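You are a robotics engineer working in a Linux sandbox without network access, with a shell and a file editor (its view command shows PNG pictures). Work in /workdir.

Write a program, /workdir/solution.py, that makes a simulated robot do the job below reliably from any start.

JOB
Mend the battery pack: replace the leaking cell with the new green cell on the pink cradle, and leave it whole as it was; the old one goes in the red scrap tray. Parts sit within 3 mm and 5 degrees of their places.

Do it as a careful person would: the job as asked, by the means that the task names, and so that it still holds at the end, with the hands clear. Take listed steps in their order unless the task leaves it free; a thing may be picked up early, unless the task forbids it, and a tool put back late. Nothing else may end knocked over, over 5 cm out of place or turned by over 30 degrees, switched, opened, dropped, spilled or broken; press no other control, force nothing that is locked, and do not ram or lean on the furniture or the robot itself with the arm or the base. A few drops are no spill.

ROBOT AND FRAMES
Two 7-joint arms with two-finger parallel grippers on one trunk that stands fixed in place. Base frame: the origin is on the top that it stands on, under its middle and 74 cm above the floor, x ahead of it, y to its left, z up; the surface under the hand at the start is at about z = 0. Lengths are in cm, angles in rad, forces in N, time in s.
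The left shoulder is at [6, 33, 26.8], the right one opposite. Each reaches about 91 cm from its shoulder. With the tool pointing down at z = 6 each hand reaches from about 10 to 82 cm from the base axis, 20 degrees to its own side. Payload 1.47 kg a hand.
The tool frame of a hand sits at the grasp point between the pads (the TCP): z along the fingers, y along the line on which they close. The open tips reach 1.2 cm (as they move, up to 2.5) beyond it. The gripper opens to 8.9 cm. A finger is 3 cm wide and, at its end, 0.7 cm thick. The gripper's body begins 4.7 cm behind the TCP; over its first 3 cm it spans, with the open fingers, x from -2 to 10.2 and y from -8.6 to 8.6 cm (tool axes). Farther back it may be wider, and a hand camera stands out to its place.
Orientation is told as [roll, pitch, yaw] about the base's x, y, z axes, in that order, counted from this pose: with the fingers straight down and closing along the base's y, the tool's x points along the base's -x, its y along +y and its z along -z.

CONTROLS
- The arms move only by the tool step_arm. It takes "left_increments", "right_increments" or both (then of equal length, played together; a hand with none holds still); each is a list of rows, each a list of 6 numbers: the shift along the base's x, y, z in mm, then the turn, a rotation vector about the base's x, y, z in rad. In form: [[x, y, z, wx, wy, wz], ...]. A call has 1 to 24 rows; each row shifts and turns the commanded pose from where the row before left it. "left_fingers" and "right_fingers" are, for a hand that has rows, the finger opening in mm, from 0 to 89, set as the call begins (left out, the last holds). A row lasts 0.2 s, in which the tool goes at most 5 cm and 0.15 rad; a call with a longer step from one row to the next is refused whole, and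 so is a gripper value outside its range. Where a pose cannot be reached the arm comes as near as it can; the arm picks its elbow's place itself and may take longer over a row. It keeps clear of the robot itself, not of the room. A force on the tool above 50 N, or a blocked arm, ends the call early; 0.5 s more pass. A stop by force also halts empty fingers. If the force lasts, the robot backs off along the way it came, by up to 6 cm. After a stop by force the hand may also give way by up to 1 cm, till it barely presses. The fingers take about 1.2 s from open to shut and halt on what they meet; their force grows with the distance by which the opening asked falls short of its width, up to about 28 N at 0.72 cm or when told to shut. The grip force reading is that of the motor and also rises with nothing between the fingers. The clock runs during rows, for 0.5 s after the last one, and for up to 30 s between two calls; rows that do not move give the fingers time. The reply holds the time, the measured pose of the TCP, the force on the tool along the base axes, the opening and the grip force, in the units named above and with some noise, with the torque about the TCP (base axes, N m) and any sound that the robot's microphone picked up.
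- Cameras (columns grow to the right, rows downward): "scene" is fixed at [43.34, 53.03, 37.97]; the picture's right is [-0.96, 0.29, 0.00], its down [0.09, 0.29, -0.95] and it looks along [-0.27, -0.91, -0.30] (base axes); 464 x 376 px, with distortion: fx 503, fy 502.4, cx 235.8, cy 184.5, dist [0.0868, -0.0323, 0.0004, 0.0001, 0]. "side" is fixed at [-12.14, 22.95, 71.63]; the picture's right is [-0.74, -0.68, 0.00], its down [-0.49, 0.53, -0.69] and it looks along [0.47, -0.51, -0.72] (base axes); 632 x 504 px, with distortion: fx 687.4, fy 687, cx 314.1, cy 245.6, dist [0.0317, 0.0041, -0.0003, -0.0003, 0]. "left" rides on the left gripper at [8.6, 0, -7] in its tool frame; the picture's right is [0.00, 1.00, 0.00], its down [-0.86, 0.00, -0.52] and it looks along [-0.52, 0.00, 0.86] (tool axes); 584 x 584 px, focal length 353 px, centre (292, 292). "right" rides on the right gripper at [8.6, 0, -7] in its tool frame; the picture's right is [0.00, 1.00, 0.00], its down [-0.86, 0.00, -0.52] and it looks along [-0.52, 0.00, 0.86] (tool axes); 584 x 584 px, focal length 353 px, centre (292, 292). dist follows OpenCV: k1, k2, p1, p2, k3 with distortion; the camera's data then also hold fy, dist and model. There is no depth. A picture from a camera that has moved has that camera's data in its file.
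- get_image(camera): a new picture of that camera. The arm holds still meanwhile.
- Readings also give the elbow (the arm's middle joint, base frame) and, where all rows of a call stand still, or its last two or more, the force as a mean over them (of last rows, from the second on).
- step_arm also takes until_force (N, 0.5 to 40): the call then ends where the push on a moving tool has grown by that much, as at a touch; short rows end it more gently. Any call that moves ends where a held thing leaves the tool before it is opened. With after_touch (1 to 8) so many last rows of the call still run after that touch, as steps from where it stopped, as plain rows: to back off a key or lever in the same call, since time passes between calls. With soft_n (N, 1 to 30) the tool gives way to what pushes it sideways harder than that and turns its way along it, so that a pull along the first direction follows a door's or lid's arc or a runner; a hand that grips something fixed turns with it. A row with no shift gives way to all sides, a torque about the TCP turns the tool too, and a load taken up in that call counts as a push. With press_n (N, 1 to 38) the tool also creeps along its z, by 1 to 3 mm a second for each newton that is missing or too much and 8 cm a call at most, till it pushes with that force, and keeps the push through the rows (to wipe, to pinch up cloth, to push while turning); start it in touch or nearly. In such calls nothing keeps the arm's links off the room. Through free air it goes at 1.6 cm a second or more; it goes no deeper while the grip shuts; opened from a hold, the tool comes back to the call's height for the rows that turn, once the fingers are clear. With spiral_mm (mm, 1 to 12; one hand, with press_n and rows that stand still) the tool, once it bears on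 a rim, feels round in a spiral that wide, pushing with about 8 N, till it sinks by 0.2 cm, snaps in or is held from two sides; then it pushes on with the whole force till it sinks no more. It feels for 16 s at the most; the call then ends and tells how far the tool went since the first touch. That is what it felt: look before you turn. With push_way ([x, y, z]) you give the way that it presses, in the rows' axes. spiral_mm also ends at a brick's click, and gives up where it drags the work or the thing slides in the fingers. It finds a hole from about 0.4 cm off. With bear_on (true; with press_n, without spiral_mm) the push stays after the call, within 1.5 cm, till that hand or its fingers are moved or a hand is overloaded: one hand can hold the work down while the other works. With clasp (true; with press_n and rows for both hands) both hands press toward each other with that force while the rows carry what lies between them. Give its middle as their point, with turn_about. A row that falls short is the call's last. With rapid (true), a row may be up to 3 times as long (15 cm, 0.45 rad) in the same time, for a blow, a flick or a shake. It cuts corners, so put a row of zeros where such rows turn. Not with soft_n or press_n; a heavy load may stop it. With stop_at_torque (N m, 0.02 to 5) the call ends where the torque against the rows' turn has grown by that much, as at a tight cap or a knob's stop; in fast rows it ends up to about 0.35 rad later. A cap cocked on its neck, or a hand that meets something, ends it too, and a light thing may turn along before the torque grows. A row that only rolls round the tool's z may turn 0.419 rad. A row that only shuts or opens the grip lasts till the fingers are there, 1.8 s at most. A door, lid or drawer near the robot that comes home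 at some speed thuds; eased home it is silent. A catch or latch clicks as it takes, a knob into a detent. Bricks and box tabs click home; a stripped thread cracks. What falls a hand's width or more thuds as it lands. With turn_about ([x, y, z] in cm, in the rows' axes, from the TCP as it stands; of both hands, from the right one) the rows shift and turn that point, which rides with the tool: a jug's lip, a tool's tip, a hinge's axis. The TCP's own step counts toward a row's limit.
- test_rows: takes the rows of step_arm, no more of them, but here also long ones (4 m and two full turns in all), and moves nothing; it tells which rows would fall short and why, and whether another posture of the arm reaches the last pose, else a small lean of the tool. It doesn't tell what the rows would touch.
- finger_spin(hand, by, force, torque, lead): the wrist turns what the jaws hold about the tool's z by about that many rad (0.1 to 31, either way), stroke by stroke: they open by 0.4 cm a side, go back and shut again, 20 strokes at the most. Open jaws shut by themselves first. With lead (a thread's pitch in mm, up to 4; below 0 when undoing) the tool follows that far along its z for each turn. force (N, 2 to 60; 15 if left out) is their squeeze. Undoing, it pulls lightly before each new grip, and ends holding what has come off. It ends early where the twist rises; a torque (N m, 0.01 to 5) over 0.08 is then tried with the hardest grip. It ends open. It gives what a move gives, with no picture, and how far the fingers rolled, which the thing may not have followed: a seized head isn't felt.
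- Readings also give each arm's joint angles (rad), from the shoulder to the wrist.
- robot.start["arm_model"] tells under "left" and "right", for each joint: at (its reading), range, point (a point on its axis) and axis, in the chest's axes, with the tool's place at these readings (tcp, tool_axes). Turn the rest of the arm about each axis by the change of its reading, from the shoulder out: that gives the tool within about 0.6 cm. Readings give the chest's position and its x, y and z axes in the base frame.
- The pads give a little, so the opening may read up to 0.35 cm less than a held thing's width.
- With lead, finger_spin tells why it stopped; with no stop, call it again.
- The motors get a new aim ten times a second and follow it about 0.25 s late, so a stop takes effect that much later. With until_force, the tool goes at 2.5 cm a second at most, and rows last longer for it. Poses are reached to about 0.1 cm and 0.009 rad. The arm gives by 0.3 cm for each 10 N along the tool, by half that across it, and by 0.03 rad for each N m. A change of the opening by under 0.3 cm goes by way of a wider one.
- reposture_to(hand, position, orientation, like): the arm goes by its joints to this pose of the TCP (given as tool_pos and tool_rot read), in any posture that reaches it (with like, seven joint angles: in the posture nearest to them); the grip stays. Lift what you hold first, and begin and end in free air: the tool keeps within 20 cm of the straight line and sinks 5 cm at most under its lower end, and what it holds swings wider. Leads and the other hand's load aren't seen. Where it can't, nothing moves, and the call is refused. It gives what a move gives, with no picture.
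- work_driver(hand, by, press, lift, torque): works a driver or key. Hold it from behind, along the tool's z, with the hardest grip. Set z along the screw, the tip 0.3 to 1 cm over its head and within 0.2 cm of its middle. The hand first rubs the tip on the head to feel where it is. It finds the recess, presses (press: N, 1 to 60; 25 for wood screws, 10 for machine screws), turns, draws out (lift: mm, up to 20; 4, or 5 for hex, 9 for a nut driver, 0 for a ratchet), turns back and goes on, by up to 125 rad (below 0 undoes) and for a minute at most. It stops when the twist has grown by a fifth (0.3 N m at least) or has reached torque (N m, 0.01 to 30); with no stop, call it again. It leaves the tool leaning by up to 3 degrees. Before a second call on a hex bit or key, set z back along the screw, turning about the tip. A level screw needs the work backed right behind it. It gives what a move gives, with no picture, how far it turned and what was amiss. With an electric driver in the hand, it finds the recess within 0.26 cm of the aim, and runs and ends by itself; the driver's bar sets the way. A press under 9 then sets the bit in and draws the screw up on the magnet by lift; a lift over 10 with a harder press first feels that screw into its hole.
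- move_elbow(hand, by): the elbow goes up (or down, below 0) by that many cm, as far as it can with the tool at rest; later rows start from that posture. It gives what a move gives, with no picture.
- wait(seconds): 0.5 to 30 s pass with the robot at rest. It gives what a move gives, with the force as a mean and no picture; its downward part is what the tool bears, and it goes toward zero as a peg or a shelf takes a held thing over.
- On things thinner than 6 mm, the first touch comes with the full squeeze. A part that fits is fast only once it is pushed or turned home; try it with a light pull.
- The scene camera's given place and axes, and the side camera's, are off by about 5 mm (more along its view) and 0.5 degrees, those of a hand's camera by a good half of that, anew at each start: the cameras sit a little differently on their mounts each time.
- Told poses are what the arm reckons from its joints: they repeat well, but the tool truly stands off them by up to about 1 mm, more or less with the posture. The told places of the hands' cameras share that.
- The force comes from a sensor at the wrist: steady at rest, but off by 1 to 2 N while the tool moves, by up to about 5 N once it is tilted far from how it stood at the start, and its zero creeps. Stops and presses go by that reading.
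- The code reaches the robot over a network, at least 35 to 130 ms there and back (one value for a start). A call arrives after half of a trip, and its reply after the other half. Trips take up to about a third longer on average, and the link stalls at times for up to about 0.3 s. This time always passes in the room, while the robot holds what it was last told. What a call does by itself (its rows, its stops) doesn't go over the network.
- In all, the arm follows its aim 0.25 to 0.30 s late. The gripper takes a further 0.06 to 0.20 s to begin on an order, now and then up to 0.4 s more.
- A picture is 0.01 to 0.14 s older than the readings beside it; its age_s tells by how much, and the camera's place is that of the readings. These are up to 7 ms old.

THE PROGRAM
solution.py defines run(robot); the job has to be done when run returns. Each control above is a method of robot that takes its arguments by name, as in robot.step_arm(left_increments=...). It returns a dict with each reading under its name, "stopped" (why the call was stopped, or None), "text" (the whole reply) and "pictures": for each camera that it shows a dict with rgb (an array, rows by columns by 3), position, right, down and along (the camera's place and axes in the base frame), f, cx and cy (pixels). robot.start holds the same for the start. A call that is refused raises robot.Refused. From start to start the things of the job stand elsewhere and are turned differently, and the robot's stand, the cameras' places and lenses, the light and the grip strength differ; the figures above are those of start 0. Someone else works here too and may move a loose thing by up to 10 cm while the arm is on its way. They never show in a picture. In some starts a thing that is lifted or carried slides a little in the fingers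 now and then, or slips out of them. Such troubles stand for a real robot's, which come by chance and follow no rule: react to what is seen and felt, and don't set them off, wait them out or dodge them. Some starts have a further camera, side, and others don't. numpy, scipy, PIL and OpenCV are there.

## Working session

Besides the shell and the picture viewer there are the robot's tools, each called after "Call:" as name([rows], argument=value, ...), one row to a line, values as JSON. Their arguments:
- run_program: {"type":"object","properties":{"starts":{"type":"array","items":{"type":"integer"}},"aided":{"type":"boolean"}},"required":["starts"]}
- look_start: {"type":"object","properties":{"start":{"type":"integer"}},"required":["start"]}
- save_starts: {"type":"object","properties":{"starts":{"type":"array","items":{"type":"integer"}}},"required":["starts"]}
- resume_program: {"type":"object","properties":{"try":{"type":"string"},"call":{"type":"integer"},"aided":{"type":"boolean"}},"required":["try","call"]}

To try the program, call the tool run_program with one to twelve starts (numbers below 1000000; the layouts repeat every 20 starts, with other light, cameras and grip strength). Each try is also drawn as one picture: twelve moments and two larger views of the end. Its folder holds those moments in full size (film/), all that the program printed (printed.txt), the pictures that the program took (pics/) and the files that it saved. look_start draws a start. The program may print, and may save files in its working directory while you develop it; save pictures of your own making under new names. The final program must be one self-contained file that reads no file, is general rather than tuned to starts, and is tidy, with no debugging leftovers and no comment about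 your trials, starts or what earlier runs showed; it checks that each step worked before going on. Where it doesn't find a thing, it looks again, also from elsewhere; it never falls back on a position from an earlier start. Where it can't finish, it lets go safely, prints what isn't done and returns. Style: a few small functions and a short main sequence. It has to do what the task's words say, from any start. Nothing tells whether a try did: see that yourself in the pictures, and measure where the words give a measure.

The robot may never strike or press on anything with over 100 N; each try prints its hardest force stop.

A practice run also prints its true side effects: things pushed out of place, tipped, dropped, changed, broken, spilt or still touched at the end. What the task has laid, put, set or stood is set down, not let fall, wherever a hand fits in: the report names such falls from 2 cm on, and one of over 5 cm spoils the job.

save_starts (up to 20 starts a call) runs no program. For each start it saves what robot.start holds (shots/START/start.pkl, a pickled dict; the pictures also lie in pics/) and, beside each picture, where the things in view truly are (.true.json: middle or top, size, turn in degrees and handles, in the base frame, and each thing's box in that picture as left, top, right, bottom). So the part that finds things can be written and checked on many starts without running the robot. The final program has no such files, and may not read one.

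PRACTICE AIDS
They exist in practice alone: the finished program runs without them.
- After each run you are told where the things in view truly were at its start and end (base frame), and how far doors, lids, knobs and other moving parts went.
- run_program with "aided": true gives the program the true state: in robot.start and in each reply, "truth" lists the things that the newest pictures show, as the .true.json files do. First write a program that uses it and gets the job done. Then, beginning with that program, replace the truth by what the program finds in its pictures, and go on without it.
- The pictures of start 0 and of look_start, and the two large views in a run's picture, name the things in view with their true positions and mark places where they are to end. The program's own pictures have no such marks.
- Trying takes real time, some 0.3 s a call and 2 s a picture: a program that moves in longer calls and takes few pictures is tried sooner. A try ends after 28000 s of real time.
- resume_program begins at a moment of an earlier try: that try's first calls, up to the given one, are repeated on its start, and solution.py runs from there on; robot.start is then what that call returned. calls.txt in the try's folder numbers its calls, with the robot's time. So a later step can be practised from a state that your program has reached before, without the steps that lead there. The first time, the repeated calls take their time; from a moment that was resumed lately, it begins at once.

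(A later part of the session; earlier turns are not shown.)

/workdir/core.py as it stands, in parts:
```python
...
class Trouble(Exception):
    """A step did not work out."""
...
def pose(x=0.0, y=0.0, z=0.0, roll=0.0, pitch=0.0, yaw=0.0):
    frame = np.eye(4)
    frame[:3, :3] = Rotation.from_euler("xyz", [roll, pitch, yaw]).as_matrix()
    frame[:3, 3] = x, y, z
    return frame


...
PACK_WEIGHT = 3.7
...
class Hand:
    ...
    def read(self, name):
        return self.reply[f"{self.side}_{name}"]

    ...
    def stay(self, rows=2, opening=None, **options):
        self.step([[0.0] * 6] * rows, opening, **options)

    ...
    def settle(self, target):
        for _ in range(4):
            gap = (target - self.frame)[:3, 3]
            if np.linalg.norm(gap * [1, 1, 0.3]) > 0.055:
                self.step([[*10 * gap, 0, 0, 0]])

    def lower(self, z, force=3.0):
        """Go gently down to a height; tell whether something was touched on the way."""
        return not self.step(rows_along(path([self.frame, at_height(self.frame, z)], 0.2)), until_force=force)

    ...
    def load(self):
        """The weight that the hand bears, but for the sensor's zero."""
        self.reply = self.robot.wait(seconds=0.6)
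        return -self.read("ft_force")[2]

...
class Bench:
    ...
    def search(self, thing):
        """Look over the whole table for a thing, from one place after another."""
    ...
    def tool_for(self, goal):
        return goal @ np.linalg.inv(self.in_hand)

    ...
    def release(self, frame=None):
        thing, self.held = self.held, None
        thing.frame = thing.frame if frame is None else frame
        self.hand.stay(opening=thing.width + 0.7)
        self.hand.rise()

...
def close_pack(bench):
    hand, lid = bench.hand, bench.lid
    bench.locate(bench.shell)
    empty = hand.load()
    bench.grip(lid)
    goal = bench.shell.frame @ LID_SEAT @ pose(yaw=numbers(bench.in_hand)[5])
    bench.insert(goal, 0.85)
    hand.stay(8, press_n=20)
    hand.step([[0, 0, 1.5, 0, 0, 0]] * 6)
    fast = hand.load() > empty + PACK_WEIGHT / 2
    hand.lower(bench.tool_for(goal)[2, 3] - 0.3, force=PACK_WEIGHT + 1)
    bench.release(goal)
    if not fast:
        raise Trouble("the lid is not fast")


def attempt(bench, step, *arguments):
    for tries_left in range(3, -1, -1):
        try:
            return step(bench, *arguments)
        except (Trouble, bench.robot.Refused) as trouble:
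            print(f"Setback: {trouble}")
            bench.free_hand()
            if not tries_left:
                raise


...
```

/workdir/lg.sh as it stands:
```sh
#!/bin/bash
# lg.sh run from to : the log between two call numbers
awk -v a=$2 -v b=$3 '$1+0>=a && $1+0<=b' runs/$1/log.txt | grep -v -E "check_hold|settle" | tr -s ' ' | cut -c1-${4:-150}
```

```bash
cd /workdir && cp core.py dev/core_v2.py && python3 - <<'E'
s=open('core.py').read()
old=s[s.index("    hand.stay(8, press_n=20)\n"):s.index("def attempt(")]
new='''    hand.stay(8, press_n=20)
    snapped = "snap" in hand.reply["text"]
    hand.settle(pose(z=0.6) @ hand.frame)
    if hand.load() < empty + PACK_WEIGHT / 2 and not snapped:
        raise Trouble("the lid does not snap in")
    hand.lower(bench.tool_for(goal)[2, 3] - 0.3, force=PACK_WEIGHT + 1)
    bench.release(goal)


'''
s=s.replace(old,new)
open('core.py','w').write(s)
E
cat core.py dev/tail.py > solution.py; python3 dev/stats.py '013_*' | cut -c1-200 | head -40; grep -h -E "@@|!!" runs/013_*/log.txt | cut -c1-160 | grep -v "shell is not"
```

```text
 board 0.0 4 share [0.82 0.84 0.84] 0.84 err [-0.03  0.01  0.  ] sd [0.03 0.02]
 board 2.5 8 share [0.89 0.9  0.96] 0.96 err [-0.01  0.02  0.  ] sd [0.05 0.04]
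 board held 12 share [0.79 0.79 0.79] 0.84 err [-0.03  0.03  0.  ] sd [0.03 0.04]
 clamp 0.0 9 share [0.83 0.9  0.9 ] 0.92 err [-0.01  0.    0.  ] sd [0.04 0.05]
 clamp 1.1 16 share [0.86 0.87 0.88] 0.92 err [-0.02  0.01 -0.05] sd [0.02 0.04]
 clamp held 27 share [0.55 0.58 0.6 ] 0.72 err [-0.02  0.   -0.03] sd [0.03 0.06]
 green cell 0.9 4 share [0.93 0.93 0.96] 0.94 err [-0.01  0.04  0.  ] sd [0.02 0.02]
 green cell 1.2 4 share [0.9  0.9  0.91] 0.9 err [0.02 0.01 0.  ] sd [0.02 0.03]
 green cell held 12 share [0.45 0.58 0.59] 0.61 err [-0.01  0.03  0.  ] sd [0.06 0.06]
 leaking 1.2 4 share [0.71 0.86 0.87] 0.86 err [-0.01  0.04  0.  ] sd [0.02 0.03]
 leaking held 4 share [0.55 0.61 0.61] 0.61 err [-0.04  0.06  0.  ] sd [0.05 0.04]
 lid 0.0 5 share [1. 1. 1.] 1.0 err [ 0.   -0.02 -0.05] sd [0.04 0.03]
 lid 1.0 4 share [1. 1. 1.] 1.0 err [0.01 0.01 0.05] sd [0.02 0.02]
 lid held 13 share [0.87 0.94 0.99] 1.0 err [-0.02  0.   -0.05] sd [0.04 0.04]
 red scrap 0.0 4 share [0.56 0.56 0.6 ] 0.58 err [0.1 0.  0. ] sd [0.04 0.05]
 shell 0.0 53 share [0.37 0.37 0.38] 0.61 err [-0.01  0.01  0.  ] sd [0.17 0.03]
search green cell 0.9 5 share [0.45 0.91 0.98] 0.98 err [0.05 0.05 0.  ] sd [19.61  0.61]
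search lid 1.0 4 share [1. 1. 1.] 1.0 err [0.19 0.12 0.05] sd [0.3  0.25]
search red scrap 0.0 4 share [0.89 0.9  0.9 ] 0.9 err [-0.01  0.    0.  ] sd [0.07 0.05]
search shell 0.0 86 share [0.12 0.35 0.36] 0.42 err [-0.06 -0.03  0.  ] sd [2.22 5.94]
dx ('lid', 'locate') [-0.05 -0.03 -0.02  0.    0.04  0.05]
dx ('board', 'locate') [-0.03 -0.02 -0.02  0.01  0.01  0.01]
dx ('clamp', 'locate') [-0.05 -0.02 -0.02  0.03  0.04  0.05]
dx ('leaking', 'locate') [-0.04 -0.02 -0.01 -0.02 -0.01 -0.  ]
dx ('green cell', 'locate') [-0.02 -0.01  0.02 -0.01  0.02  0.09]
dx ('green cell', 'check_hold') [-0.01  0.    0.    0.01  0.01  0.03]
dx ('clamp', 'check_hold') [-0.22 -0.   -0.    0.01  0.01  0.01]
dx ('board', 'check_hold') [ 0.  0.  0.  0.  0. -0.]
dx ('lid', 'check_hold') [ 0. -0.  0. -0.  0.  0.]
high open_pack [0.04 0.04 0.05 0.07]
high lay_aside guard board [-0.03 -0.01 -0.    0.04]
high lay_aside cell clamp [-0.03 -0.01 -0.01 -0.01  0.01  0.02  0.18  0.21]
high scrap [-0.03 -0.    0.02  0.03]
high install new cell [-0.01 -0.01  0.01  0.04  0.62  0.62  0.63  0.63]
high install cell clamp [-0.01 -0.01 -0.01 -0.    0.    0.01  0.01  0.02  0.2   1.8 ]
high install guard board [-0.01  0.02  0.02  0.02]
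high close_pack [0.   0.06 0.06 0.1  0.11]
268   311   !! Trouble('the lid does not go into its place')
272   320  @@ MOVED battery pack shell [ 18.3 -17.3   1.5] [ 18.4 -17.7   1.5] -90.0 0
156   198   @@ SLID green cell [ 0.05  0.03 -2.25  2.  ] [ 0.04  0.06 -2.12  5.  ] tool z 6.8 1.81
199   246    !! Trouble('the cell clamp has slid in the fingers')
```

Call:
run_program(starts=[20,22,23,24,26,27,28,30,31,32,33,35], aided=true)

```text
start 20: the program ran to its end; ended at 326 s after 278 calls; force stops 0; side effects: none; picture: runs/014_start20/film.png
truly, at the start (base frame, cm): green cell middle [14.9, -15.3, 0.9], turned -109.0 degrees; battery pack lid middle [28.3, -11.0, 2.2], turned -90.0 degrees; scrap top [29.8, -33.2, 0.4], turned 0.0 degrees; red scrap tray middle [29.8, -33.2, 1.1], turned 0.0 degrees; battery leaflet middle [56.3, -23.2, 13.3], turned -87.0 degrees; battery pack shell middle [28.3, -12.3, 1.5], turned -90.0 degrees; copier memory module middle [44.3, 15.9, 2.3], turned -90.0 degrees; copier memory module middle [44.3, 19.9, 2.3], turned -90.0 degrees; black power module middle [34.8, 17.4, 2.7], turned -90.0 degrees; square case fan middle [44.3, 24.9, 3.4], turned -90.0 degrees; parts rack middle [37.3, 20.4, 0.9], turned -90.0 degrees; pink cradle middle [28.3, 6.2, 0.5], turned 0.0 degrees; knurled thumb nut middle [27.8, 15.2, 2.4], turned 90.0 degrees; knurled thumb nut middle [27.8, 20.7, 2.4], turned 90.0 degrees
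truly, at the end (base frame, cm): green cell middle [26.8, -11.3, 1.2], turned -90.0 degrees; battery pack lid middle [28.5, -11.3, 2.2], turned -90.0 degrees; leaking cell middle [29.8, -33.2, 1.3], turned -90.0 degrees; scrap top [29.8, -33.2, 0.4], turned 0.0 degrees; battery pack shell middle [28.6, -12.6, 1.5], turned -90.0 degrees; red scrap tray middle [29.8, -33.2, 1.1], turned 0.0 degrees; battery leaflet middle [56.3, -23.2, 13.3], turned -87.0 degrees; pink cradle middle [28.3, 6.2, 0.5], turned 0.0 degrees; knurled thumb nut middle [27.8, 15.2, 2.4], turned 90.0 degrees

start 22: the program ran to its end; ended at 306 s after 275 calls; force stops 0; side effects: none; picture: runs/014_start22/film.png
truly, at the start (base frame, cm): green cell middle [13.7, -15.0, 0.9], turned -147.0 degrees; battery pack lid middle [28.3, -11.0, 2.2], turned -90.0 degrees; scrap top [38.5, -19.0, 0.4], turned -79.0 degrees; battery leaflet middle [56.4, -16.6, 13.3], turned -88.0 degrees; copier memory module middle [44.3, 15.9, 2.3], turned -90.0 degrees; red scrap tray middle [38.5, -19.0, 1.1], turned -79.0 degrees; copier memory module middle [44.3, 19.9, 2.3], turned -90.0 degrees; battery pack shell middle [28.3, -12.3, 1.5], turned -90.0 degrees; pink cradle middle [28.3, 6.2, 0.5], turned 0.0 degrees; black power module middle [34.8, 17.4, 2.7], turned -90.0 degrees; parts rack middle [37.3, 20.4, 0.9], turned -90.0 degrees; square case fan middle [44.3, 24.9, 3.4], turned -90.0 degrees; knurled thumb nut middle [27.8, 15.2, 2.4], turned 90.0 degrees; gold heat sink middle [34.8, 24.4, 2.8], turned -90.0 degrees; knurled thumb nut middle [27.8, 20.7, 2.4], turned 90.0 degrees; purple boot stick middle [27.8, 25.4, 3.3], turned -90.0 degrees
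truly, at the end (base frame, cm): green cell middle [26.9, -11.2, 1.2], turned -89.0 degrees; battery pack lid middle [28.5, -11.2, 2.2], turned -89.0 degrees; leaking cell middle [38.3, -19.2, 1.3], turned -90.0 degrees; scrap top [38.5, -19.0, 0.4], turned -79.0 degrees; battery pack shell middle [28.5, -12.5, 1.5], turned -89.0 degrees; red scrap tray middle [38.5, -19.0, 1.1], turned -79.0 degrees; battery leaflet middle [56.4, -16.6, 13.3], turned -88.0 degrees; pink cradle middle [28.3, 6.2, 0.5], turned 0.0 degrees

start 23: the program ran to its end; ended at 352 s after 303 calls; force stops 0; side effects: none; picture: runs/014_start23/film.png
truly, at the start (base frame, cm): green cell middle [25.3, -27.5, 0.9], turned 119.0 degrees; battery pack lid middle [18.3, -16.0, 2.2], turned -90.0 degrees; scrap top [19.8, -38.2, 0.4], turned 0.0 degrees; battery leaflet middle [46.2, -23.1, 13.3], turned -71.0 degrees; copier memory module middle [34.3, 10.9, 2.3], turned -90.0 degrees; copier memory module middle [34.3, 14.9, 2.3], turned -90.0 degrees; red scrap tray middle [19.8, -38.2, 1.1], turned 0.0 degrees; black power module middle [24.8, 12.4, 2.7], turned -90.0 degrees; square case fan middle [34.3, 19.9, 3.4], turned -90.0 degrees; pink cradle middle [18.3, 1.2, 0.5], turned 0.0 degrees; parts rack middle [27.3, 15.4, 0.9], turned -90.0 degrees; knurled thumb nut middle [17.8, 10.2, 2.4], turned 90.0 degrees; gold heat sink middle [24.8, 19.4, 2.8], turned -90.0 degrees; battery pack shell middle [18.3, -17.3, 1.5], turned -90.0 degrees; knurled thumb nut middle [17.8, 15.7, 2.4], turned 90.0 degrees; purple boot stick middle [17.8, 20.4, 3.3], turned -90.0 degrees
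truly, at the end (base frame, cm): green cell middle [16.8, -16.3, 1.2], turned -89.0 degrees; battery pack lid middle [18.5, -16.2, 2.2], turned -89.0 degrees; leaking cell middle [19.8, -38.3, 1.3], turned -1.0 degrees; scrap top [19.8, -38.2, 0.4], turned 0.0 degrees; battery leaflet middle [46.2, -23.1, 13.3], turned -71.0 degrees; battery pack shell middle [18.5, -17.5, 1.5], turned -89.0 degrees; red scrap tray middle [19.8, -38.2, 1.1], turned 0.0 degrees; pink cradle middle [18.3, 1.2, 0.5], turned 0.0 degrees; knurled thumb nut middle [17.8, 10.2, 2.4], turned 90.0 degrees; copier memory module middle [34.3, 10.9, 2.3], turned -90.0 degrees; black power module middle [24.8, 12.4, 2.7], turned -90.0 degrees

start 24: the program ran to its end; ended at 335 s after 281 calls; force stops 0; side effects: none; picture: runs/014_start24/film.png
truly, at the start (base frame, cm): green cell middle [36.5, -10.4, 0.9], turned 134.0 degrees; battery pack lid middle [28.3, -11.0, 2.2], turned -90.0 degrees; scrap top [29.8, -33.2, 0.4], turned 0.0 degrees; battery leaflet middle [53.9, -17.2, 13.3], turned -87.0 degrees; red scrap tray middle [29.8, -33.2, 1.1], turned 0.0 degrees; copier memory module middle [44.3, 15.9, 2.3], turned -90.0 degrees; copier memory module middle [44.3, 19.9, 2.3], turned -90.0 degrees; black power module middle [34.8, 17.4, 2.7], turned -90.0 degrees; square case fan middle [44.3, 24.9, 3.4], turned -90.0 degrees; pink cradle middle [28.3, 6.2, 0.5], turned 0.0 degrees; battery pack shell middle [28.3, -12.3, 1.5], turned -90.0 degrees; parts rack middle [37.3, 20.4, 0.9], turned -90.0 degrees; knurled thumb nut middle [27.8, 15.2, 2.4], turned 90.0 degrees; gold heat sink middle [34.8, 24.4, 2.8], turned -90.0 degrees; knurled thumb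 nut middle [27.8, 20.7, 2.4], turned 90.0 degrees; purple boot stick middle [27.8, 25.4, 3.3], turned -90.0 degrees
truly, at the end (base frame, cm): green cell middle [26.8, -11.3, 1.2], turned -91.0 degrees; battery pack lid middle [28.4, -11.3, 2.2], turned -90.0 degrees; leaking cell middle [29.9, -33.2, 1.3], turned -90.0 degrees; scrap top [29.8, -33.2, 0.4], turned 0.0 degrees; battery pack shell middle [28.4, -12.6, 1.5], turned -91.0 degrees; red scrap tray middle [29.8, -33.2, 1.1], turned 0.0 degrees; battery leaflet middle [53.9, -17.2, 13.3], turned -87.0 degrees; pink cradle middle [28.3, 6.2, 0.5], turned 0.0 degrees; knurled thumb nut middle [27.8, 15.2, 2.4], turned 90.0 degrees

start 26: the program ran to its end; ended at 313 s after 279 calls; force stops 0; side effects: none; picture: runs/014_start26/film.png
truly, at the start (base frame, cm): green cell middle [28.4, -27.5, 0.9], turned 165.0 degrees; battery pack lid middle [18.3, -16.0, 2.2], turned -90.0 degrees; scrap top [19.8, -38.2, 0.4], turned 0.0 degrees; red scrap tray middle [19.8, -38.2, 1.1], turned 0.0 degrees; battery leaflet middle [48.4, -19.1, 13.3], turned -90.0 degrees; copier memory module middle [34.3, 10.9, 2.3], turned -90.0 degrees; copier memory module middle [34.3, 14.9, 2.3], turned -90.0 degrees; square case fan middle [34.3, 19.9, 3.4], turned -90.0 degrees; battery pack shell middle [18.3, -17.3, 1.5], turned -90.0 degrees; black power module middle [24.8, 12.4, 2.7], turned -90.0 degrees; parts rack middle [27.3, 15.4, 0.9], turned -90.0 degrees; gold heat sink middle [24.8, 19.4, 2.8], turned -90.0 degrees; pink cradle middle [18.3, 1.2, 0.5], turned 0.0 degrees; knurled thumb nut middle [17.8, 10.2, 2.4], turned 90.0 degrees; knurled thumb nut middle [17.8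, 15.7, 2.4], turned 90.0 degrees
truly, at the end (base frame, cm): green cell middle [16.7, -16.1, 1.2], turned -90.0 degrees; battery pack lid middle [18.4, -16.0, 2.2], turned -90.0 degrees; leaking cell middle [19.8, -38.0, 1.3], turned 0.0 degrees; scrap top [19.8, -38.2, 0.4], turned 0.0 degrees; battery pack shell middle [18.4, -17.3, 1.5], turned -90.0 degrees; battery leaflet middle [48.4, -19.1, 13.3], turned -90.0 degrees; red scrap tray middle [19.8, -38.2, 1.1], turned 0.0 degrees; pink cradle middle [18.3, 1.2, 0.5], turned 0.0 degrees; knurled thumb nut middle [17.8, 10.2, 2.4], turned 90.0 degrees; copier memory module middle [34.3, 10.9, 2.3], turned -90.0 degrees; black power module middle [24.8, 12.4, 2.7], turned -90.0 degrees

start 27: the program ran to its end; ended at 326 s after 293 calls; force stops 0; side effects: none; picture: runs/014_start27/film.png
truly, at the start (base frame, cm): green cell middle [40.7, -11.1, 0.9], turned -113.0 degrees; battery pack lid middle [28.3, -16.0, 2.2], turned -90.0 degrees; scrap top [38.3, -24.0, 0.4], turned -98.0 degrees; battery leaflet middle [57.3, -16.4, 13.3], turned -90.0 degrees; copier memory module middle [44.3, 10.9, 2.3], turned -90.0 degrees; pink cradle middle [28.3, 1.2, 0.5], turned 0.0 degrees; black power module middle [34.8, 12.4, 2.7], turned -90.0 degrees; knurled thumb nut middle [27.8, 10.2, 2.4], turned 90.0 degrees; copier memory module middle [44.3, 14.9, 2.3], turned -90.0 degrees; battery pack shell middle [28.3, -17.3, 1.5], turned -90.0 degrees; parts rack middle [37.3, 15.4, 0.9], turned -90.0 degrees; red scrap tray middle [38.3, -24.0, 1.1], turned -98.0 degrees; knurled thumb nut middle [27.8, 15.7, 2.4], turned 90.0 degrees; gold heat sink middle [34.8, 19.4,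 2.8], turned -90.0 degrees; square case fan middle [44.3, 19.9, 3.4], turned -90.0 degrees; purple boot stick middle [27.8, 20.4, 3.3], turned -90.0 degrees
truly, at the end (base frame, cm): green cell middle [26.9, -16.3, 1.2], turned -90.0 degrees; battery pack lid middle [28.5, -16.2, 2.2], turned -90.0 degrees; leaking cell middle [38.3, -24.1, 1.3], turned -90.0 degrees; scrap top [38.3, -24.0, 0.4], turned -98.0 degrees; battery pack shell middle [28.5, -17.5, 1.5], turned -90.0 degrees; red scrap tray middle [38.3, -24.0, 1.1], turned -98.0 degrees; pink cradle middle [28.3, 1.2, 0.5], turned 0.0 degrees; battery leaflet middle [57.3, -16.4, 13.3], turned -90.0 degrees; knurled thumb nut middle [27.8, 10.2, 2.4], turned 90.0 degrees; black power module middle [34.8, 12.4, 2.7], turned -90.0 degrees

start 28: the program ran to its end; ended at 329 s after 289 calls; force stops 0; side effects: none; picture: runs/014_start28/film.png
truly, at the start (base frame, cm): green cell middle [35.2, -14.1, 0.9], turned -157.0 degrees; battery pack lid middle [23.3, -11.0, 2.2], turned -90.0 degrees; scrap top [24.8, -33.2, 0.4], turned 0.0 degrees; battery leaflet middle [54.0, -16.1, 13.3], turned -101.0 degrees; red scrap tray middle [24.8, -33.2, 1.1], turned 0.0 degrees; copier memory module middle [39.3, 15.9, 2.3], turned -90.0 degrees; copier memory module middle [39.3, 19.9, 2.3], turned -90.0 degrees; pink cradle middle [23.3, 6.2, 0.5], turned 0.0 degrees; square case fan middle [39.3, 24.9, 3.4], turned -90.0 degrees; battery pack shell middle [23.3, -12.3, 1.5], turned -90.0 degrees; parts rack middle [32.3, 20.4, 0.9], turned -90.0 degrees; gold heat sink middle [29.8, 24.4, 2.8], turned -90.0 degrees
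truly, at the end (base frame, cm): green cell middle [21.5, -4.1, 1.2], turned -89.0 degrees; green cell middle [21.5, -11.1, 1.2], turned -90.0 degrees; green cell middle [21.4, -17.9, 1.2], turned -91.0 degrees; green cell middle [24.9, -4.2, 1.2], turned 90.0 degrees; green cell middle [24.8, -11.1, 1.2], turned 90.0 degrees; green cell middle [24.8, -18.0, 1.2], turned 90.0 degrees; white cell clamp middle [23.3, -7.6, 1.8], turned -90.0 degrees; white cell clamp middle [23.1, -14.6, 1.8], turned -91.0 degrees; blue guard board middle [23.2, -11.1, 2.8], turned -90.0 degrees; battery pack lid middle [12.2, -4.4, 1.3], turned 90.0 degrees; leaking cell middle [24.9, -33.3, 1.3], turned -90.0 degrees; scrap top [24.8, -33.2, 0.4], turned 0.0 degrees; battery pack shell middle [23.2, -12.4, 1.5], turned -90.0 degrees; red scrap tray middle [24.8, -33.2, 1.1], turned 0.0 degrees; pink cradle middle [23.3, 6.2, 0.5], turned 0.0 degrees; battery leaflet middle [54.0, -16.1, 13.3], turned -101.0 degrees
Setback: there is no clear way for the hand
Setback: there is no clear way for the hand
Setback: there is no clear way for the hand
Setback: there is no clear way for the hand
EXC rouble("there is no clear way for the hand")
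<run_path>.Trouble: there is no clear way for the hand

start 30: the program ran to its end; ended at 329 s after 281 calls; force stops 0; side effects: none; picture: runs/014_start30/film.png
truly, at the start (base frame, cm): green cell middle [34.1, -17.0, 0.9], turned 47.0 degrees; battery pack lid middle [23.3, -16.0, 2.2], turned -90.0 degrees; scrap top [24.8, -38.2, 0.4], turned 0.0 degrees; battery leaflet middle [51.3, -17.6, 13.3], turned -88.0 degrees; copier memory module middle [39.3, 10.9, 2.3], turned -90.0 degrees; copier memory module middle [39.3, 14.9, 2.3], turned -90.0 degrees; red scrap tray middle [24.8, -38.2, 1.1], turned 0.0 degrees; square case fan middle [39.3, 19.9, 3.4], turned -90.0 degrees; black power module middle [29.8, 12.4, 2.7], turned -90.0 degrees; parts rack middle [32.3, 15.4, 0.9], turned -90.0 degrees; pink cradle middle [23.3, 1.2, 0.5], turned 0.0 degrees; knurled thumb nut middle [22.8, 10.2, 2.4], turned 90.0 degrees; knurled thumb nut middle [22.8, 15.7, 2.4], turned 90.0 degrees; battery pack shell middle [23.3, -17.3, 1.5], turned -90.0 degrees
truly, at the end (base frame, cm): green cell middle [21.4, -16.3, 1.2], turned -89.0 degrees; battery pack lid middle [23.1, -16.2, 2.2], turned -91.0 degrees; leaking cell middle [24.9, -38.3, 1.3], turned 0.0 degrees; scrap top [24.8, -38.2, 0.4], turned 0.0 degrees; battery pack shell middle [23.1, -17.5, 1.5], turned -90.0 degrees; battery leaflet middle [51.3, -17.6, 13.3], turned -88.0 degrees; red scrap tray middle [24.8, -38.2, 1.1], turned 0.0 degrees; pink cradle middle [23.3, 1.2, 0.5], turned 0.0 degrees; knurled thumb nut middle [22.8, 10.2, 2.4], turned 90.0 degrees; black power module middle [29.8, 12.4, 2.7], turned -90.0 degrees; copier memory module middle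 [39.3, 10.9, 2.3], turned -90.0 degrees

start 31: the program ran to its end; ended at 313 s after 278 calls; force stops 0; side effects: none; picture: runs/014_start31/film.png
truly, at the start (base frame, cm): green cell middle [38.6, -11.9, 0.9], turned -177.0 degrees; battery pack lid middle [28.3, -16.0, 2.2], turned -90.0 degrees; scrap top [18.6, -20.7, 0.4], turned 92.0 degrees; battery leaflet middle [60.0, -17.2, 13.3], turned -94.0 degrees; pink cradle middle [28.3, 1.2, 0.5], turned 0.0 degrees; battery pack shell middle [28.3, -17.3, 1.5], turned -90.0 degrees; copier memory module middle [44.3, 10.9, 2.3], turned -90.0 degrees; black power module middle [34.8, 12.4, 2.7], turned -90.0 degrees; knurled thumb nut middle [27.8, 10.2, 2.4], turned 90.0 degrees; red scrap tray middle [18.6, -20.7, 1.1], turned 92.0 degrees; copier memory module middle [44.3, 14.9, 2.3], turned -90.0 degrees; parts rack middle [37.3, 15.4, 0.9], turned -90.0 degrees; knurled thumb nut middle [27.8, 15.7, 2.4], turned 90.0 degrees; gold heat sink middle [34.8, 19.4, 2.8], turned -90.0 degrees; square case fan middle [44.3, 19.9, 3.4], turned -90.0 degrees; purple boot stick middle [27.8, 20.4, 3.3], turned -90.0 degrees
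truly, at the end (base frame, cm): green cell middle [26.7, -16.3, 1.2], turned -91.0 degrees; battery pack lid middle [28.3, -16.4, 2.2], turned -90.0 degrees; leaking cell middle [18.7, -20.7, 1.3], turned -90.0 degrees; scrap top [18.6, -20.7, 0.4], turned 92.0 degrees; battery pack shell middle [28.3, -17.7, 1.5], turned -91.0 degrees; red scrap tray middle [18.6, -20.7, 1.1], turned 92.0 degrees; pink cradle middle [28.3, 1.2, 0.5], turned 0.0 degrees; battery leaflet middle [60.0, -17.2, 13.3], turned -94.0 degrees; knurled thumb nut middle [27.8, 10.2, 2.4], turned 90.0 degrees; black power module middle [34.8, 12.4, 2.7], turned -90.0 degrees

start 32: the program ran to its end; ended at 409 s after 322 calls; force stops 0; side effects: none; picture: runs/014_start32/film.png
truly, at the start (base frame, cm): green cell middle [18.0, -6.3, 0.9], turned 62.0 degrees; battery pack lid middle [28.3, -11.0, 2.2], turned -90.0 degrees; scrap top [29.8, -33.2, 0.4], turned 0.0 degrees; red scrap tray middle [29.8, -33.2, 1.1], turned 0.0 degrees; battery pack shell middle [28.3, -12.3, 1.5], turned -90.0 degrees; battery leaflet middle [56.4, -21.7, 13.3], turned -104.0 degrees; pink cradle middle [28.3, 6.2, 0.5], turned 0.0 degrees; copier memory module middle [44.3, 15.9, 2.3], turned -90.0 degrees; black power module middle [34.8, 17.4, 2.7], turned -90.0 degrees; knurled thumb nut middle [27.8, 15.2, 2.4], turned 90.0 degrees; copier memory module middle [44.3, 19.9, 2.3], turned -90.0 degrees; parts rack middle [37.3, 20.4, 0.9], turned -90.0 degrees; knurled thumb nut middle [27.8, 20.7, 2.4], turned 90.0 degrees; gold heat sink middle [34.8, 24.4, 2.8], turned -90.0 degrees; square case fan middle [44.3, 24.9, 3.4], turned -90.0 degrees; purple boot stick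 middle [27.8, 25.4, 3.3], turned -90.0 degrees
truly, at the end (base frame, cm): green cell middle [26.7, -11.4, 1.2], turned -90.0 degrees; battery pack lid middle [28.4, -11.3, 2.2], turned -90.0 degrees; leaking cell middle [29.8, -33.0, 1.3], turned -90.0 degrees; scrap top [29.8, -33.2, 0.4], turned 0.0 degrees; battery pack shell middle [28.4, -12.6, 1.5], turned -90.0 degrees; red scrap tray middle [29.8, -33.2, 1.1], turned 0.0 degrees; battery leaflet middle [56.4, -21.7, 13.3], turned -104.0 degrees; pink cradle middle [28.3, 6.2, 0.5], turned 0.0 degrees
Setback: the scrap tray is not where it was
Setback: the scrap tray is not where it was

start 33: the program ran to its end; ended at 330 s after 285 calls; force stops 0; side effects: none; picture: runs/014_start33/film.png
truly, at the start (base frame, cm): green cell middle [36.4, -17.8, 0.9], turned -170.0 degrees; battery pack lid middle [23.3, -16.0, 2.2], turned -90.0 degrees; scrap top [24.8, -38.2, 0.4], turned 0.0 degrees; red scrap tray middle [24.8, -38.2, 1.1], turned 0.0 degrees; battery leaflet middle [54.3, -24.1, 13.3], turned -92.0 degrees; copier memory module middle [39.3, 10.9, 2.3], turned -90.0 degrees; battery pack shell middle [23.3, -17.3, 1.5], turned -90.0 degrees; copier memory module middle [39.3, 14.9, 2.3], turned -90.0 degrees; square case fan middle [39.3, 19.9, 3.4], turned -90.0 degrees; parts rack middle [32.3, 15.4, 0.9], turned -90.0 degrees; pink cradle middle [23.3, 1.2, 0.5], turned 0.0 degrees; knurled thumb nut middle [22.8, 10.2, 2.4], turned 90.0 degrees; knurled thumb nut middle [22.8, 15.7, 2.4], turned 90.0 degrees
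truly, at the end (base frame, cm): green cell middle [21.5, -16.4, 1.2], turned -90.0 degrees; battery pack lid middle [23.2, -16.4, 2.2], turned -91.0 degrees; leaking cell middle [24.9, -38.2, 1.3], turned 0.0 degrees; scrap top [24.8, -38.2, 0.4], turned 0.0 degrees; battery pack shell middle [23.2, -17.7, 1.5], turned -91.0 degrees; red scrap tray middle [24.8, -38.2, 1.1], turned 0.0 degrees; battery leaflet middle [54.3, -24.1, 13.3], turned -92.0 degrees; pink cradle middle [23.3, 1.2, 0.5], turned 0.0 degrees; knurled thumb nut middle [22.8, 10.2, 2.4], turned 90.0 degrees; black power module middle [29.8, 12.4, 2.7], turned -90.0 degrees; copier memory module middle [39.3, 10.9, 2.3], turned -90.0 degrees

start 35: the program ran to its end; ended at 383 s after 332 calls; force stops 0; side effects: none; picture: runs/014_start35/film.png
truly, at the start (base frame, cm): green cell middle [18.1, 3.3, 0.9], turned -3.0 degrees; battery pack lid middle [28.3, -11.0, 2.2], turned -90.0 degrees; scrap top [29.8, -33.2, 0.4], turned 0.0 degrees; copier memory module middle [44.3, 15.9, 2.3], turned -90.0 degrees; red scrap tray middle [29.8, -33.2, 1.1], turned 0.0 degrees; copier memory module middle [44.3, 19.9, 2.3], turned -90.0 degrees; black power module middle [34.8, 17.4, 2.7], turned -90.0 degrees; pink cradle middle [28.3, 6.2, 0.5], turned 0.0 degrees; battery leaflet middle [53.6, -25.1, 13.3], turned -80.0 degrees; square case fan middle [44.3, 24.9, 3.4], turned -90.0 degrees; parts rack middle [37.3, 20.4, 0.9], turned -90.0 degrees; knurled thumb nut middle [27.8, 15.2, 2.4], turned 90.0 degrees; battery pack shell middle [28.3, -12.3, 1.5], turned -90.0 degrees; gold heat sink middle [34.8, 24.4, 2.8], turned -90.0 degrees; knurled thumb nut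 middle [27.8, 20.7, 2.4], turned 90.0 degrees
truly, at the end (base frame, cm): green cell middle [26.9, -11.3, 1.2], turned -89.0 degrees; battery pack lid middle [28.5, -11.2, 2.2], turned -89.0 degrees; leaking cell middle [29.9, -33.2, 1.3], turned -90.0 degrees; scrap top [29.8, -33.2, 0.4], turned 0.0 degrees; battery pack shell middle [28.5, -12.5, 1.5], turned -89.0 degrees; red scrap tray middle [29.8, -33.2, 1.1], turned 0.0 degrees; battery leaflet middle [53.6, -25.1, 13.3], turned -80.0 degrees; pink cradle middle [28.3, 6.2, 0.5], turned 0.0 degrees; knurled thumb nut middle [27.8, 15.2, 2.4], turned 90.0 degrees
Setback: the scrap tray is not where it was
Setback: the scrap tray is not where it was
```

```bash
cd /workdir; python3 dev/stats.py '014_*' | cut -c1-220; grep -E "@@|!!" runs/014_*/log.txt | sed 's/runs.014_//; s/.log.txt//' | tr -s ' ' | cut -c1-150; for d in runs/014_*; do grep -A1 "load left" $d/log.txt | grep -- "->" | awk '{printf "%s ", $4}'; echo; done
```

```text
 board 0.0 12 share [0.8  0.81 0.81] 0.82 err [0.01 0.   0.  ] sd [0.04 0.03]
 board 2.5 24 share [0.89 0.89 0.9 ] 0.95 err [-0.01  0.01  0.  ] sd [0.04 0.04]
 board held 39 share [0.55 0.55 0.56] 0.78 err [-0.01  0.02  0.  ] sd [0.05 0.03]
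 clamp 0.0 24 share [0.87 0.87 0.89] 0.92 err [ 0.   -0.02  0.  ] sd [0.04 0.05]
 clamp 1.1 48 share [0.77 0.83 0.84] 0.91 err [ 0.   -0.01 -0.05] sd [0.04 0.05]
 clamp held 74 share [0.55 0.56 0.56] 0.71 err [ 0.    0.   -0.03] sd [0.04 0.04]
 green cell 0.9 12 share [0.93 0.93 0.93] 0.95 err [ 0.01 -0.01  0.  ] sd [0.04 0.04]
 green cell 1.2 12 share [0.85 0.89 0.9 ] 0.91 err [-0.01 -0.02  0.  ] sd [0.04 0.05]
 green cell held 35 share [0.48 0.48 0.5 ] 0.62 err [0.   0.01 0.  ] sd [0.05 0.04]
 leaking 0.9 4 share [0.8  0.82 0.91] 0.86 err [-0.01  0.01  0.  ] sd [0.03 0.04]
 leaking 1.2 12 share [0.77 0.79 0.8 ] 0.84 err [0.02 0.03 0.  ] sd [0.04 0.03]
 leaking held 16 share [0.44 0.46 0.47] 0.58 err [0.02 0.04 0.  ] sd [0.03 0.03]
 lid 0.0 12 share [0.24 0.37 0.98] 1.0 err [ 0.01 -0.01 -0.05] sd [1.83 1.9 ]
 lid 1.0 12 share [1. 1. 1.] 1.0 err [ 0.01 -0.01  0.05] sd [0.03 0.04]
 lid held 39 share [0.66 0.66 0.68] 0.99 err [0. 0. 0.] sd [0.04 0.05]
 red scrap 0.0 16 share [0.34 0.39 0.46] 0.62 err [ 0.04 -0.05  0.  ] sd [0.05 0.08]
 shell 0.0 123 share [0.54 0.55 0.57] 0.62 err [ 0.   -0.03  0.  ] sd [0.04 0.04]
search green cell 0.9 12 share [0.89 0.91 0.92] 0.98 err [-0.04 -0.01  0.  ] sd [0.12 0.09]
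search lid 0.0 3 share [1. 1. 1.] 1.0 err [ 0.01 -0.03 -0.05] sd [0.08 0.07]
search lid 1.0 12 share [0.9  0.99 1.  ] 1.0 err [-0.08 -0.06  0.05] sd [0.22 0.24]
search lid held 1 share [0.92] 0.92 err [-0.01 -0.04 -0.05] sd [0. 0.]
search red scrap 0.0 16 share [0.9 0.9 0.9] 0.91 err [0.01 0.03 0.  ] sd [0.07 0.09]
dx ('lid', 'locate') [-0.04 -0.04 -0.04  0.05  0.06  0.06]
dx ('board', 'locate') [-0.05 -0.05 -0.03  0.03  0.03  0.04]
dx ('clamp', 'locate') [-0.06 -0.05 -0.05  0.04  0.07  0.09]
dx ('leaking', 'locate') [-0.04 -0.03 -0.02  0.03  0.04  0.04]
dx ('green cell', 'locate') [-0.03 -0.03 -0.03 -0.    0.02  0.04]
dx ('green cell', 'check_hold') [-0.02 -0.02 -0.02 -0.   -0.    0.  ]
dx ('clamp', 'check_hold') [-0.01  0.    0.    0.02  0.02  0.03]
dx ('board', 'check_hold') [-0.03 -0.03 -0.02  0.   -0.   -0.  ]
dx ('lid', 'check_hold') [-0. -0.  0.  0. -0. -0.]
dx ('lid', 'search') [0.0]
high open_pack [0.03 0.04 0.05 0.05 0.05 0.06 0.07 0.09 0.55]
high lay_aside guard board [-0.03 -0.02  0.01  0.01  0.02  0.02  0.05  0.06  0.07]
high lay_aside cell clamp [-0.05 -0.04 -0.    0.01  0.01  0.03  0.03  0.03  0.16]
high scrap [-0.05 -0.02  0.01  0.02  0.02  0.03  0.04  0.06  0.06]
high install new cell [-0.02 -0.01  0.13  0.65  0.65  0.65  0.65  0.66  0.67]
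high install cell clamp [-0.03 -0.03  0.01  0.02  0.02  0.03  0.03  1.82  1.85]
high install guard board [-0.04 -0.03 -0.    0.01  0.01  0.05  0.38  0.4   0.41]
high close_pack [0.06 0.07 0.12 0.68 0.74 0.76 0.76 0.77 0.79]
start20:266 314 @@ MOVED battery pack shell [ 28.3 -12.3 1.5] [ 28.5 -12.6 1.5] -90.0 0
start20:269 316 @@ MOVED battery pack shell [ 28.5 -12.6 1.5] [ 28.5 -12.7 2.2] -90.0 0
start20:272 320 @@ MOVED battery pack shell [ 28.5 -12.7 2.2] [ 28.5 -12.6 1.5] -90.0 0
start22:266 297 @@ MOVED battery pack shell [ 28.3 -12.3 1.5] [ 28.5 -12.6 2.3] -89.0 0
start22:269 300 @@ MOVED battery pack shell [ 28.5 -12.6 2.3] [ 28.5 -12.5 1.5] -89.0 0
start23: 64 80 @@ SLID battery pack lid [-0.03 0.03 -1.47 0. ] [-0.1 0.01 -2. 0. ] tool z 6.8 5.89
start23:295 343 @@ MOVED battery pack shell [ 18.3 -17.3 1.5] [ 18.5 -17.4 2.1] -89.0 0
start23:297 346 @@ MOVED battery pack shell [ 18.5 -17.4 2.1] [ 18.5 -17.5 1.5] -89.0 0
start24:272 326 @@ MOVED battery pack shell [ 28.3 -12.3 1.5] [ 28.5 -12.6 2.2] -91.0 0
start24:275 329 @@ MOVED battery pack shell [ 28.5 -12.6 2.2] [ 28.4 -12.6 1.5] -91.0 0
start26:270 304 @@ MOVED battery pack shell [ 18.3 -17.3 1.5] [ 18.4 -17.4 2.2] -90.0 0
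start26:273 308 @@ MOVED battery pack shell [ 18.4 -17.4 2.2] [ 18.4 -17.3 1.5] -90.0 0
start27:284 317 @@ MOVED battery pack shell [ 28.3 -17.3 1.5] [ 28.6 -17.4 2.1] -90.0 0
start27:287 320 @@ MOVED battery pack shell [ 28.6 -17.4 2.1] [ 28.5 -17.5 1.5] -90.0 0
start28:267 309 @@ MOVED battery pack lid [ 14.1 -11. 1.3] [12.2 -4.4 1.3] 90.0 0
start28:274 317 !! Trouble('there is no clear way for the hand')
start28:279 322 !! Trouble('there is no clear way for the hand')
start28:284 326 !! Trouble('there is no clear way for the hand')
start28:289 329 !! Trouble('there is no clear way for the hand')
start30:272 319 @@ MOVED battery pack shell [ 23.3 -17.3 1.5] [ 23. -17.6 2.1] -90.0 0
start30:275 323 @@ MOVED battery pack shell [ 23. -17.6 2.1] [ 23.1 -17.5 1.5] -90.0 0
start31:270 304 @@ MOVED battery pack shell [ 28.3 -17.3 1.5] [ 28.3 -17.6 2.1] -90.0 0
start31:272 307 @@ MOVED battery pack shell [ 28.3 -17.6 2.1] [ 28.3 -17.7 1.5] -90.0 0
start32:313 399 @@ MOVED battery pack shell [ 28.3 -12.3 1.5] [ 28.4 -12.5 2.1] -90.0 1
start32:316 403 @@ MOVED battery pack shell [ 28.4 -12.5 2.1] [ 28.4 -12.6 1.5] -90.0 0
start33:276 321 @@ MOVED battery pack shell [ 23.3 -17.3 1.5] [ 23.2 -17.6 2.2] -91.0 0
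start33:279 325 @@ MOVED battery pack shell [ 23.2 -17.6 2.2] [ 23.2 -17.7 1.5] -91.0 0
start35:193 234 @@ MOVED battery pack lid [ 19.2 -11.7 1.3] [ 13.1 -12.5 1.3] 90.0 0
start35:323 374 @@ MOVED battery pack shell [ 28.3 -12.3 1.5] [ 28.5 -12.7 2.2] -90.0 0
start35:326 377 @@ MOVED battery pack shell [ 28.5 -12.7 2.2] [ 28.5 -12.5 1.5] -90.0 0
-0.10 0.50 0.30 4.10 
0.10 0.70 -0.20 3.70 
0.20 0.60 0.30 4.00 
-0.10 0.20 -0.20 3.70 
-0.30 0.30 -0.40 3.60 
-0.10 0.30 -0.10 3.70 
-0.20 0.70 0.50 0.60 0.70 0.60 
-0.30 0.60 0.10 3.90 
0.40 0.60 -0.20 4.00 
0.20 0.60 0.50 4.30 
-0.40 0.30 -0.30 3.30 
-0.50 0.20 0.10 3.80 
```

View /workdir/runs/014_start20/film.png

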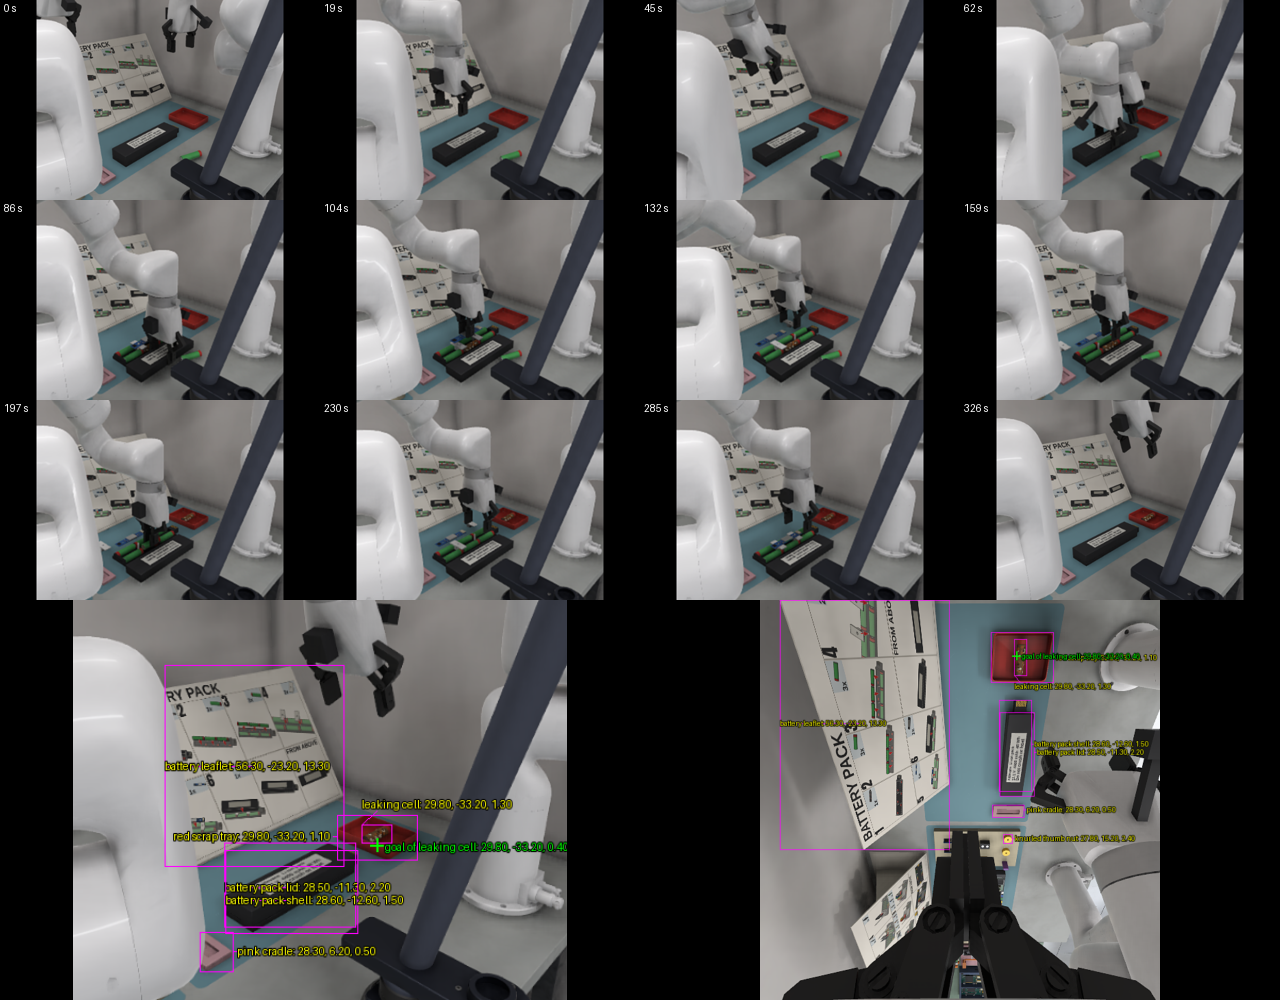

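```bash
cd /workdir && cat > dev/ins.py <<'E'
import sys,glob,re
# sequences of touches per insertion
for kind in ("install new cell","install cell clamp","install guard board","close_pack"):
    print(kind)
    out=[]
    for d in sorted(glob.glob("runs/"+sys.argv[1])):
        cur=None;seq=[]
        for l in open(d+"/log.txt"):
            l=" ".join(l.split())
            if " attempt " in l: cur=l.split("attempt ")[1].split(" (")[0]
            m=re.search(r"-> (-?[\d.]+) ctl \[\s*(\S+)\s+([^\s\]]+)",l)
            if m and cur==kind: seq.append("%.1f(%+.0f%+.0f)"%(float(m[1]),100*float(m[2]),100*float(m[3])))
        if len(seq)>(2 if "clamp" in kind else 1): out.append(d.split("start")[1]+": "+" ".join(seq))
    print("  "+"\n  ".join(out))
E
python3 dev/ins.py '014_*'; ./lg.sh 014_start20 262 280; tail -16 runs/014_start20/calls.txt | cut -c1-260; ./lg.sh 014_start28 260 275;  ./lg.sh 014_start35 186 196
```

```text
install new cell
  23: 0.7(-0-6) 0.7(+6-21) 0.7(+3+10) 0.0(+7-2)
  27: 0.6(-2-6) 0.6(-0-7) 0.1(+2+5)
  28: 0.7(+11-8) 0.7(+3-9) 0.6(-4+14) 0.7(+13-3) 0.1(-11-0)
  31: 0.6(+0+1) 0.7(+2-16) 0.1(-3+8)
install cell clamp
  24: 0.0(+1+3) 1.9(+5-2) -0.0(-0+9)
  27: 0.0(+1-5) 1.8(+4-2) 0.0(-2+6)
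install guard board
  23: 0.4(+4-6) -0.0(+4+13)
  32: 0.4(-2+1) 0.0(+1+9)
  33: 0.4(+2-5) 0.0(+1+3)
close_pack
  23: 0.7(+5-9) 0.1(+4+4)
  24: 0.7(-0-3) 0.1(+2+9)
  26: 0.8(+7-9) 0.1(+8+3)
  27: 0.8(+1-9) 0.1(+7+9)
  30: 0.8(+1-5) 0.1(+0+3)
  33: 0.8(-2-7) 0.1(+3+3)
264 309 fit v47 lid 1.00 (28.42 -11.03 2.16|-0.004 -0.002 1.576) err [ 0.02 -0.03 0.01] yaw -90.0 tilt 0 dx 0.00
264 309 touch_down (28.43 -11.04 1.00|0.000 0.000 1.575)
265 312 -> 0.08 ctl [-0.01 0.01]
266 314 ## step_arm heard: snap
266 314 @@ MOVED battery pack shell [ 28.3 -12.3 1.5] [ 28.5 -12.6 1.5] -90.0 0
269 316 @@ MOVED battery pack shell [ 28.5 -12.6 1.5] [ 28.5 -12.7 2.2] -90.0 0
270 317 load left
271 318 -> 4.10
272 320 @@ MOVED battery pack shell [ 28.5 -12.7 2.2] [ 28.5 -12.6 1.5] -90.0 0
272 320 release (28.43 -11.04 1.00|0.000 0.000 1.575)
278 326 real 399.36482524871826 cpu 8.162174143
263 309.4 s step_arm
264 309.5 s get_image
265 311.6 s step_arm
266 313.9 s step_arm
267 314.7 s step_arm
268 315.6 s step_arm
269 316.4 s step_arm
270 317.2 s step_arm
271 318.4 s wait
272 320.1 s step_arm
273 321.3 s step_arm
274 322.8 s step_arm
275 322.9 s test_rows
276 325.1 s step_arm
277 325.9 s step_arm
278 326.0 s get_image
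260 300 fit v47 shell 0.64 (23.18 -11.12 0.00|0.000 0.000 1.561) err [-0.03 -0.02 -0. ] yaw -90.0 tilt 0
260 300 fit v47 board 0.96 (23.19 -11.14 2.50|0.000 0.000 1.562) err [-0.01 -0.04 -0. ] yaw -90.0 tilt 0
260 300 attempt close_pack
260 300 locate shell
264 302 fit v48 shell 0.64 (23.16 -11.10 0.00|0.000 0.000 1.563) err [-0.05 0. -0. ] yaw -90.0 tilt 0
264 302 load left
265 304 -> 0.50
265 304 grip lid
265 304 locate lid False
267 309 @@ MOVED battery pack lid [ 14.1 -11. 1.3] [12.2 -4.4 1.3] 90.0 0
269 310 fit v49 lid 0.24 (14.39 -11.16 0.00|0.000 0.000 4.732) err [ 2.19 -6.76 -0.05] yaw 90.0 tilt 0
269 310 search lid
274 317 fit v50 lid 1.00 (12.30 -4.54 0.00|0.000 0.000 1.570) err [ 0.1 -0.14 -0.05] yaw 90.0 tilt 0
274 317 !! Trouble('there is no clear way for the hand')
274 317 free_hand 
274 317 locate shell
188 224 fit v31 red scrap 0.58 (29.91 -33.32 0.00|0.000 0.000 0.005) err [ 0.11 -0.12 -0. ] yaw 0.0 tilt 0
188 224 touch_down (29.79 -33.14 1.30|0.000 0.000 4.712)
189 228 -> 0.01 ctl [ 0.1 -0.07]
189 228 release (29.79 -33.14 1.30|0.000 0.000 4.712)
191 231 attempt install new cell (0.00 1.70 1.20|0.000 0.000 3.142) 0.80
191 231 grip new cell True
191 231 locate new cell True
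193 234 @@ MOVED battery pack lid [ 19.2 -11.7 1.3] [ 13.1 -12.5 1.3] 90.0 0
195 235 fit v32 green cell 0.93 (18.11 3.28 0.90|0.000 0.000 -0.055) err [ 0.01 -0.02 0. ] yaw -3.0 tilt 0
```

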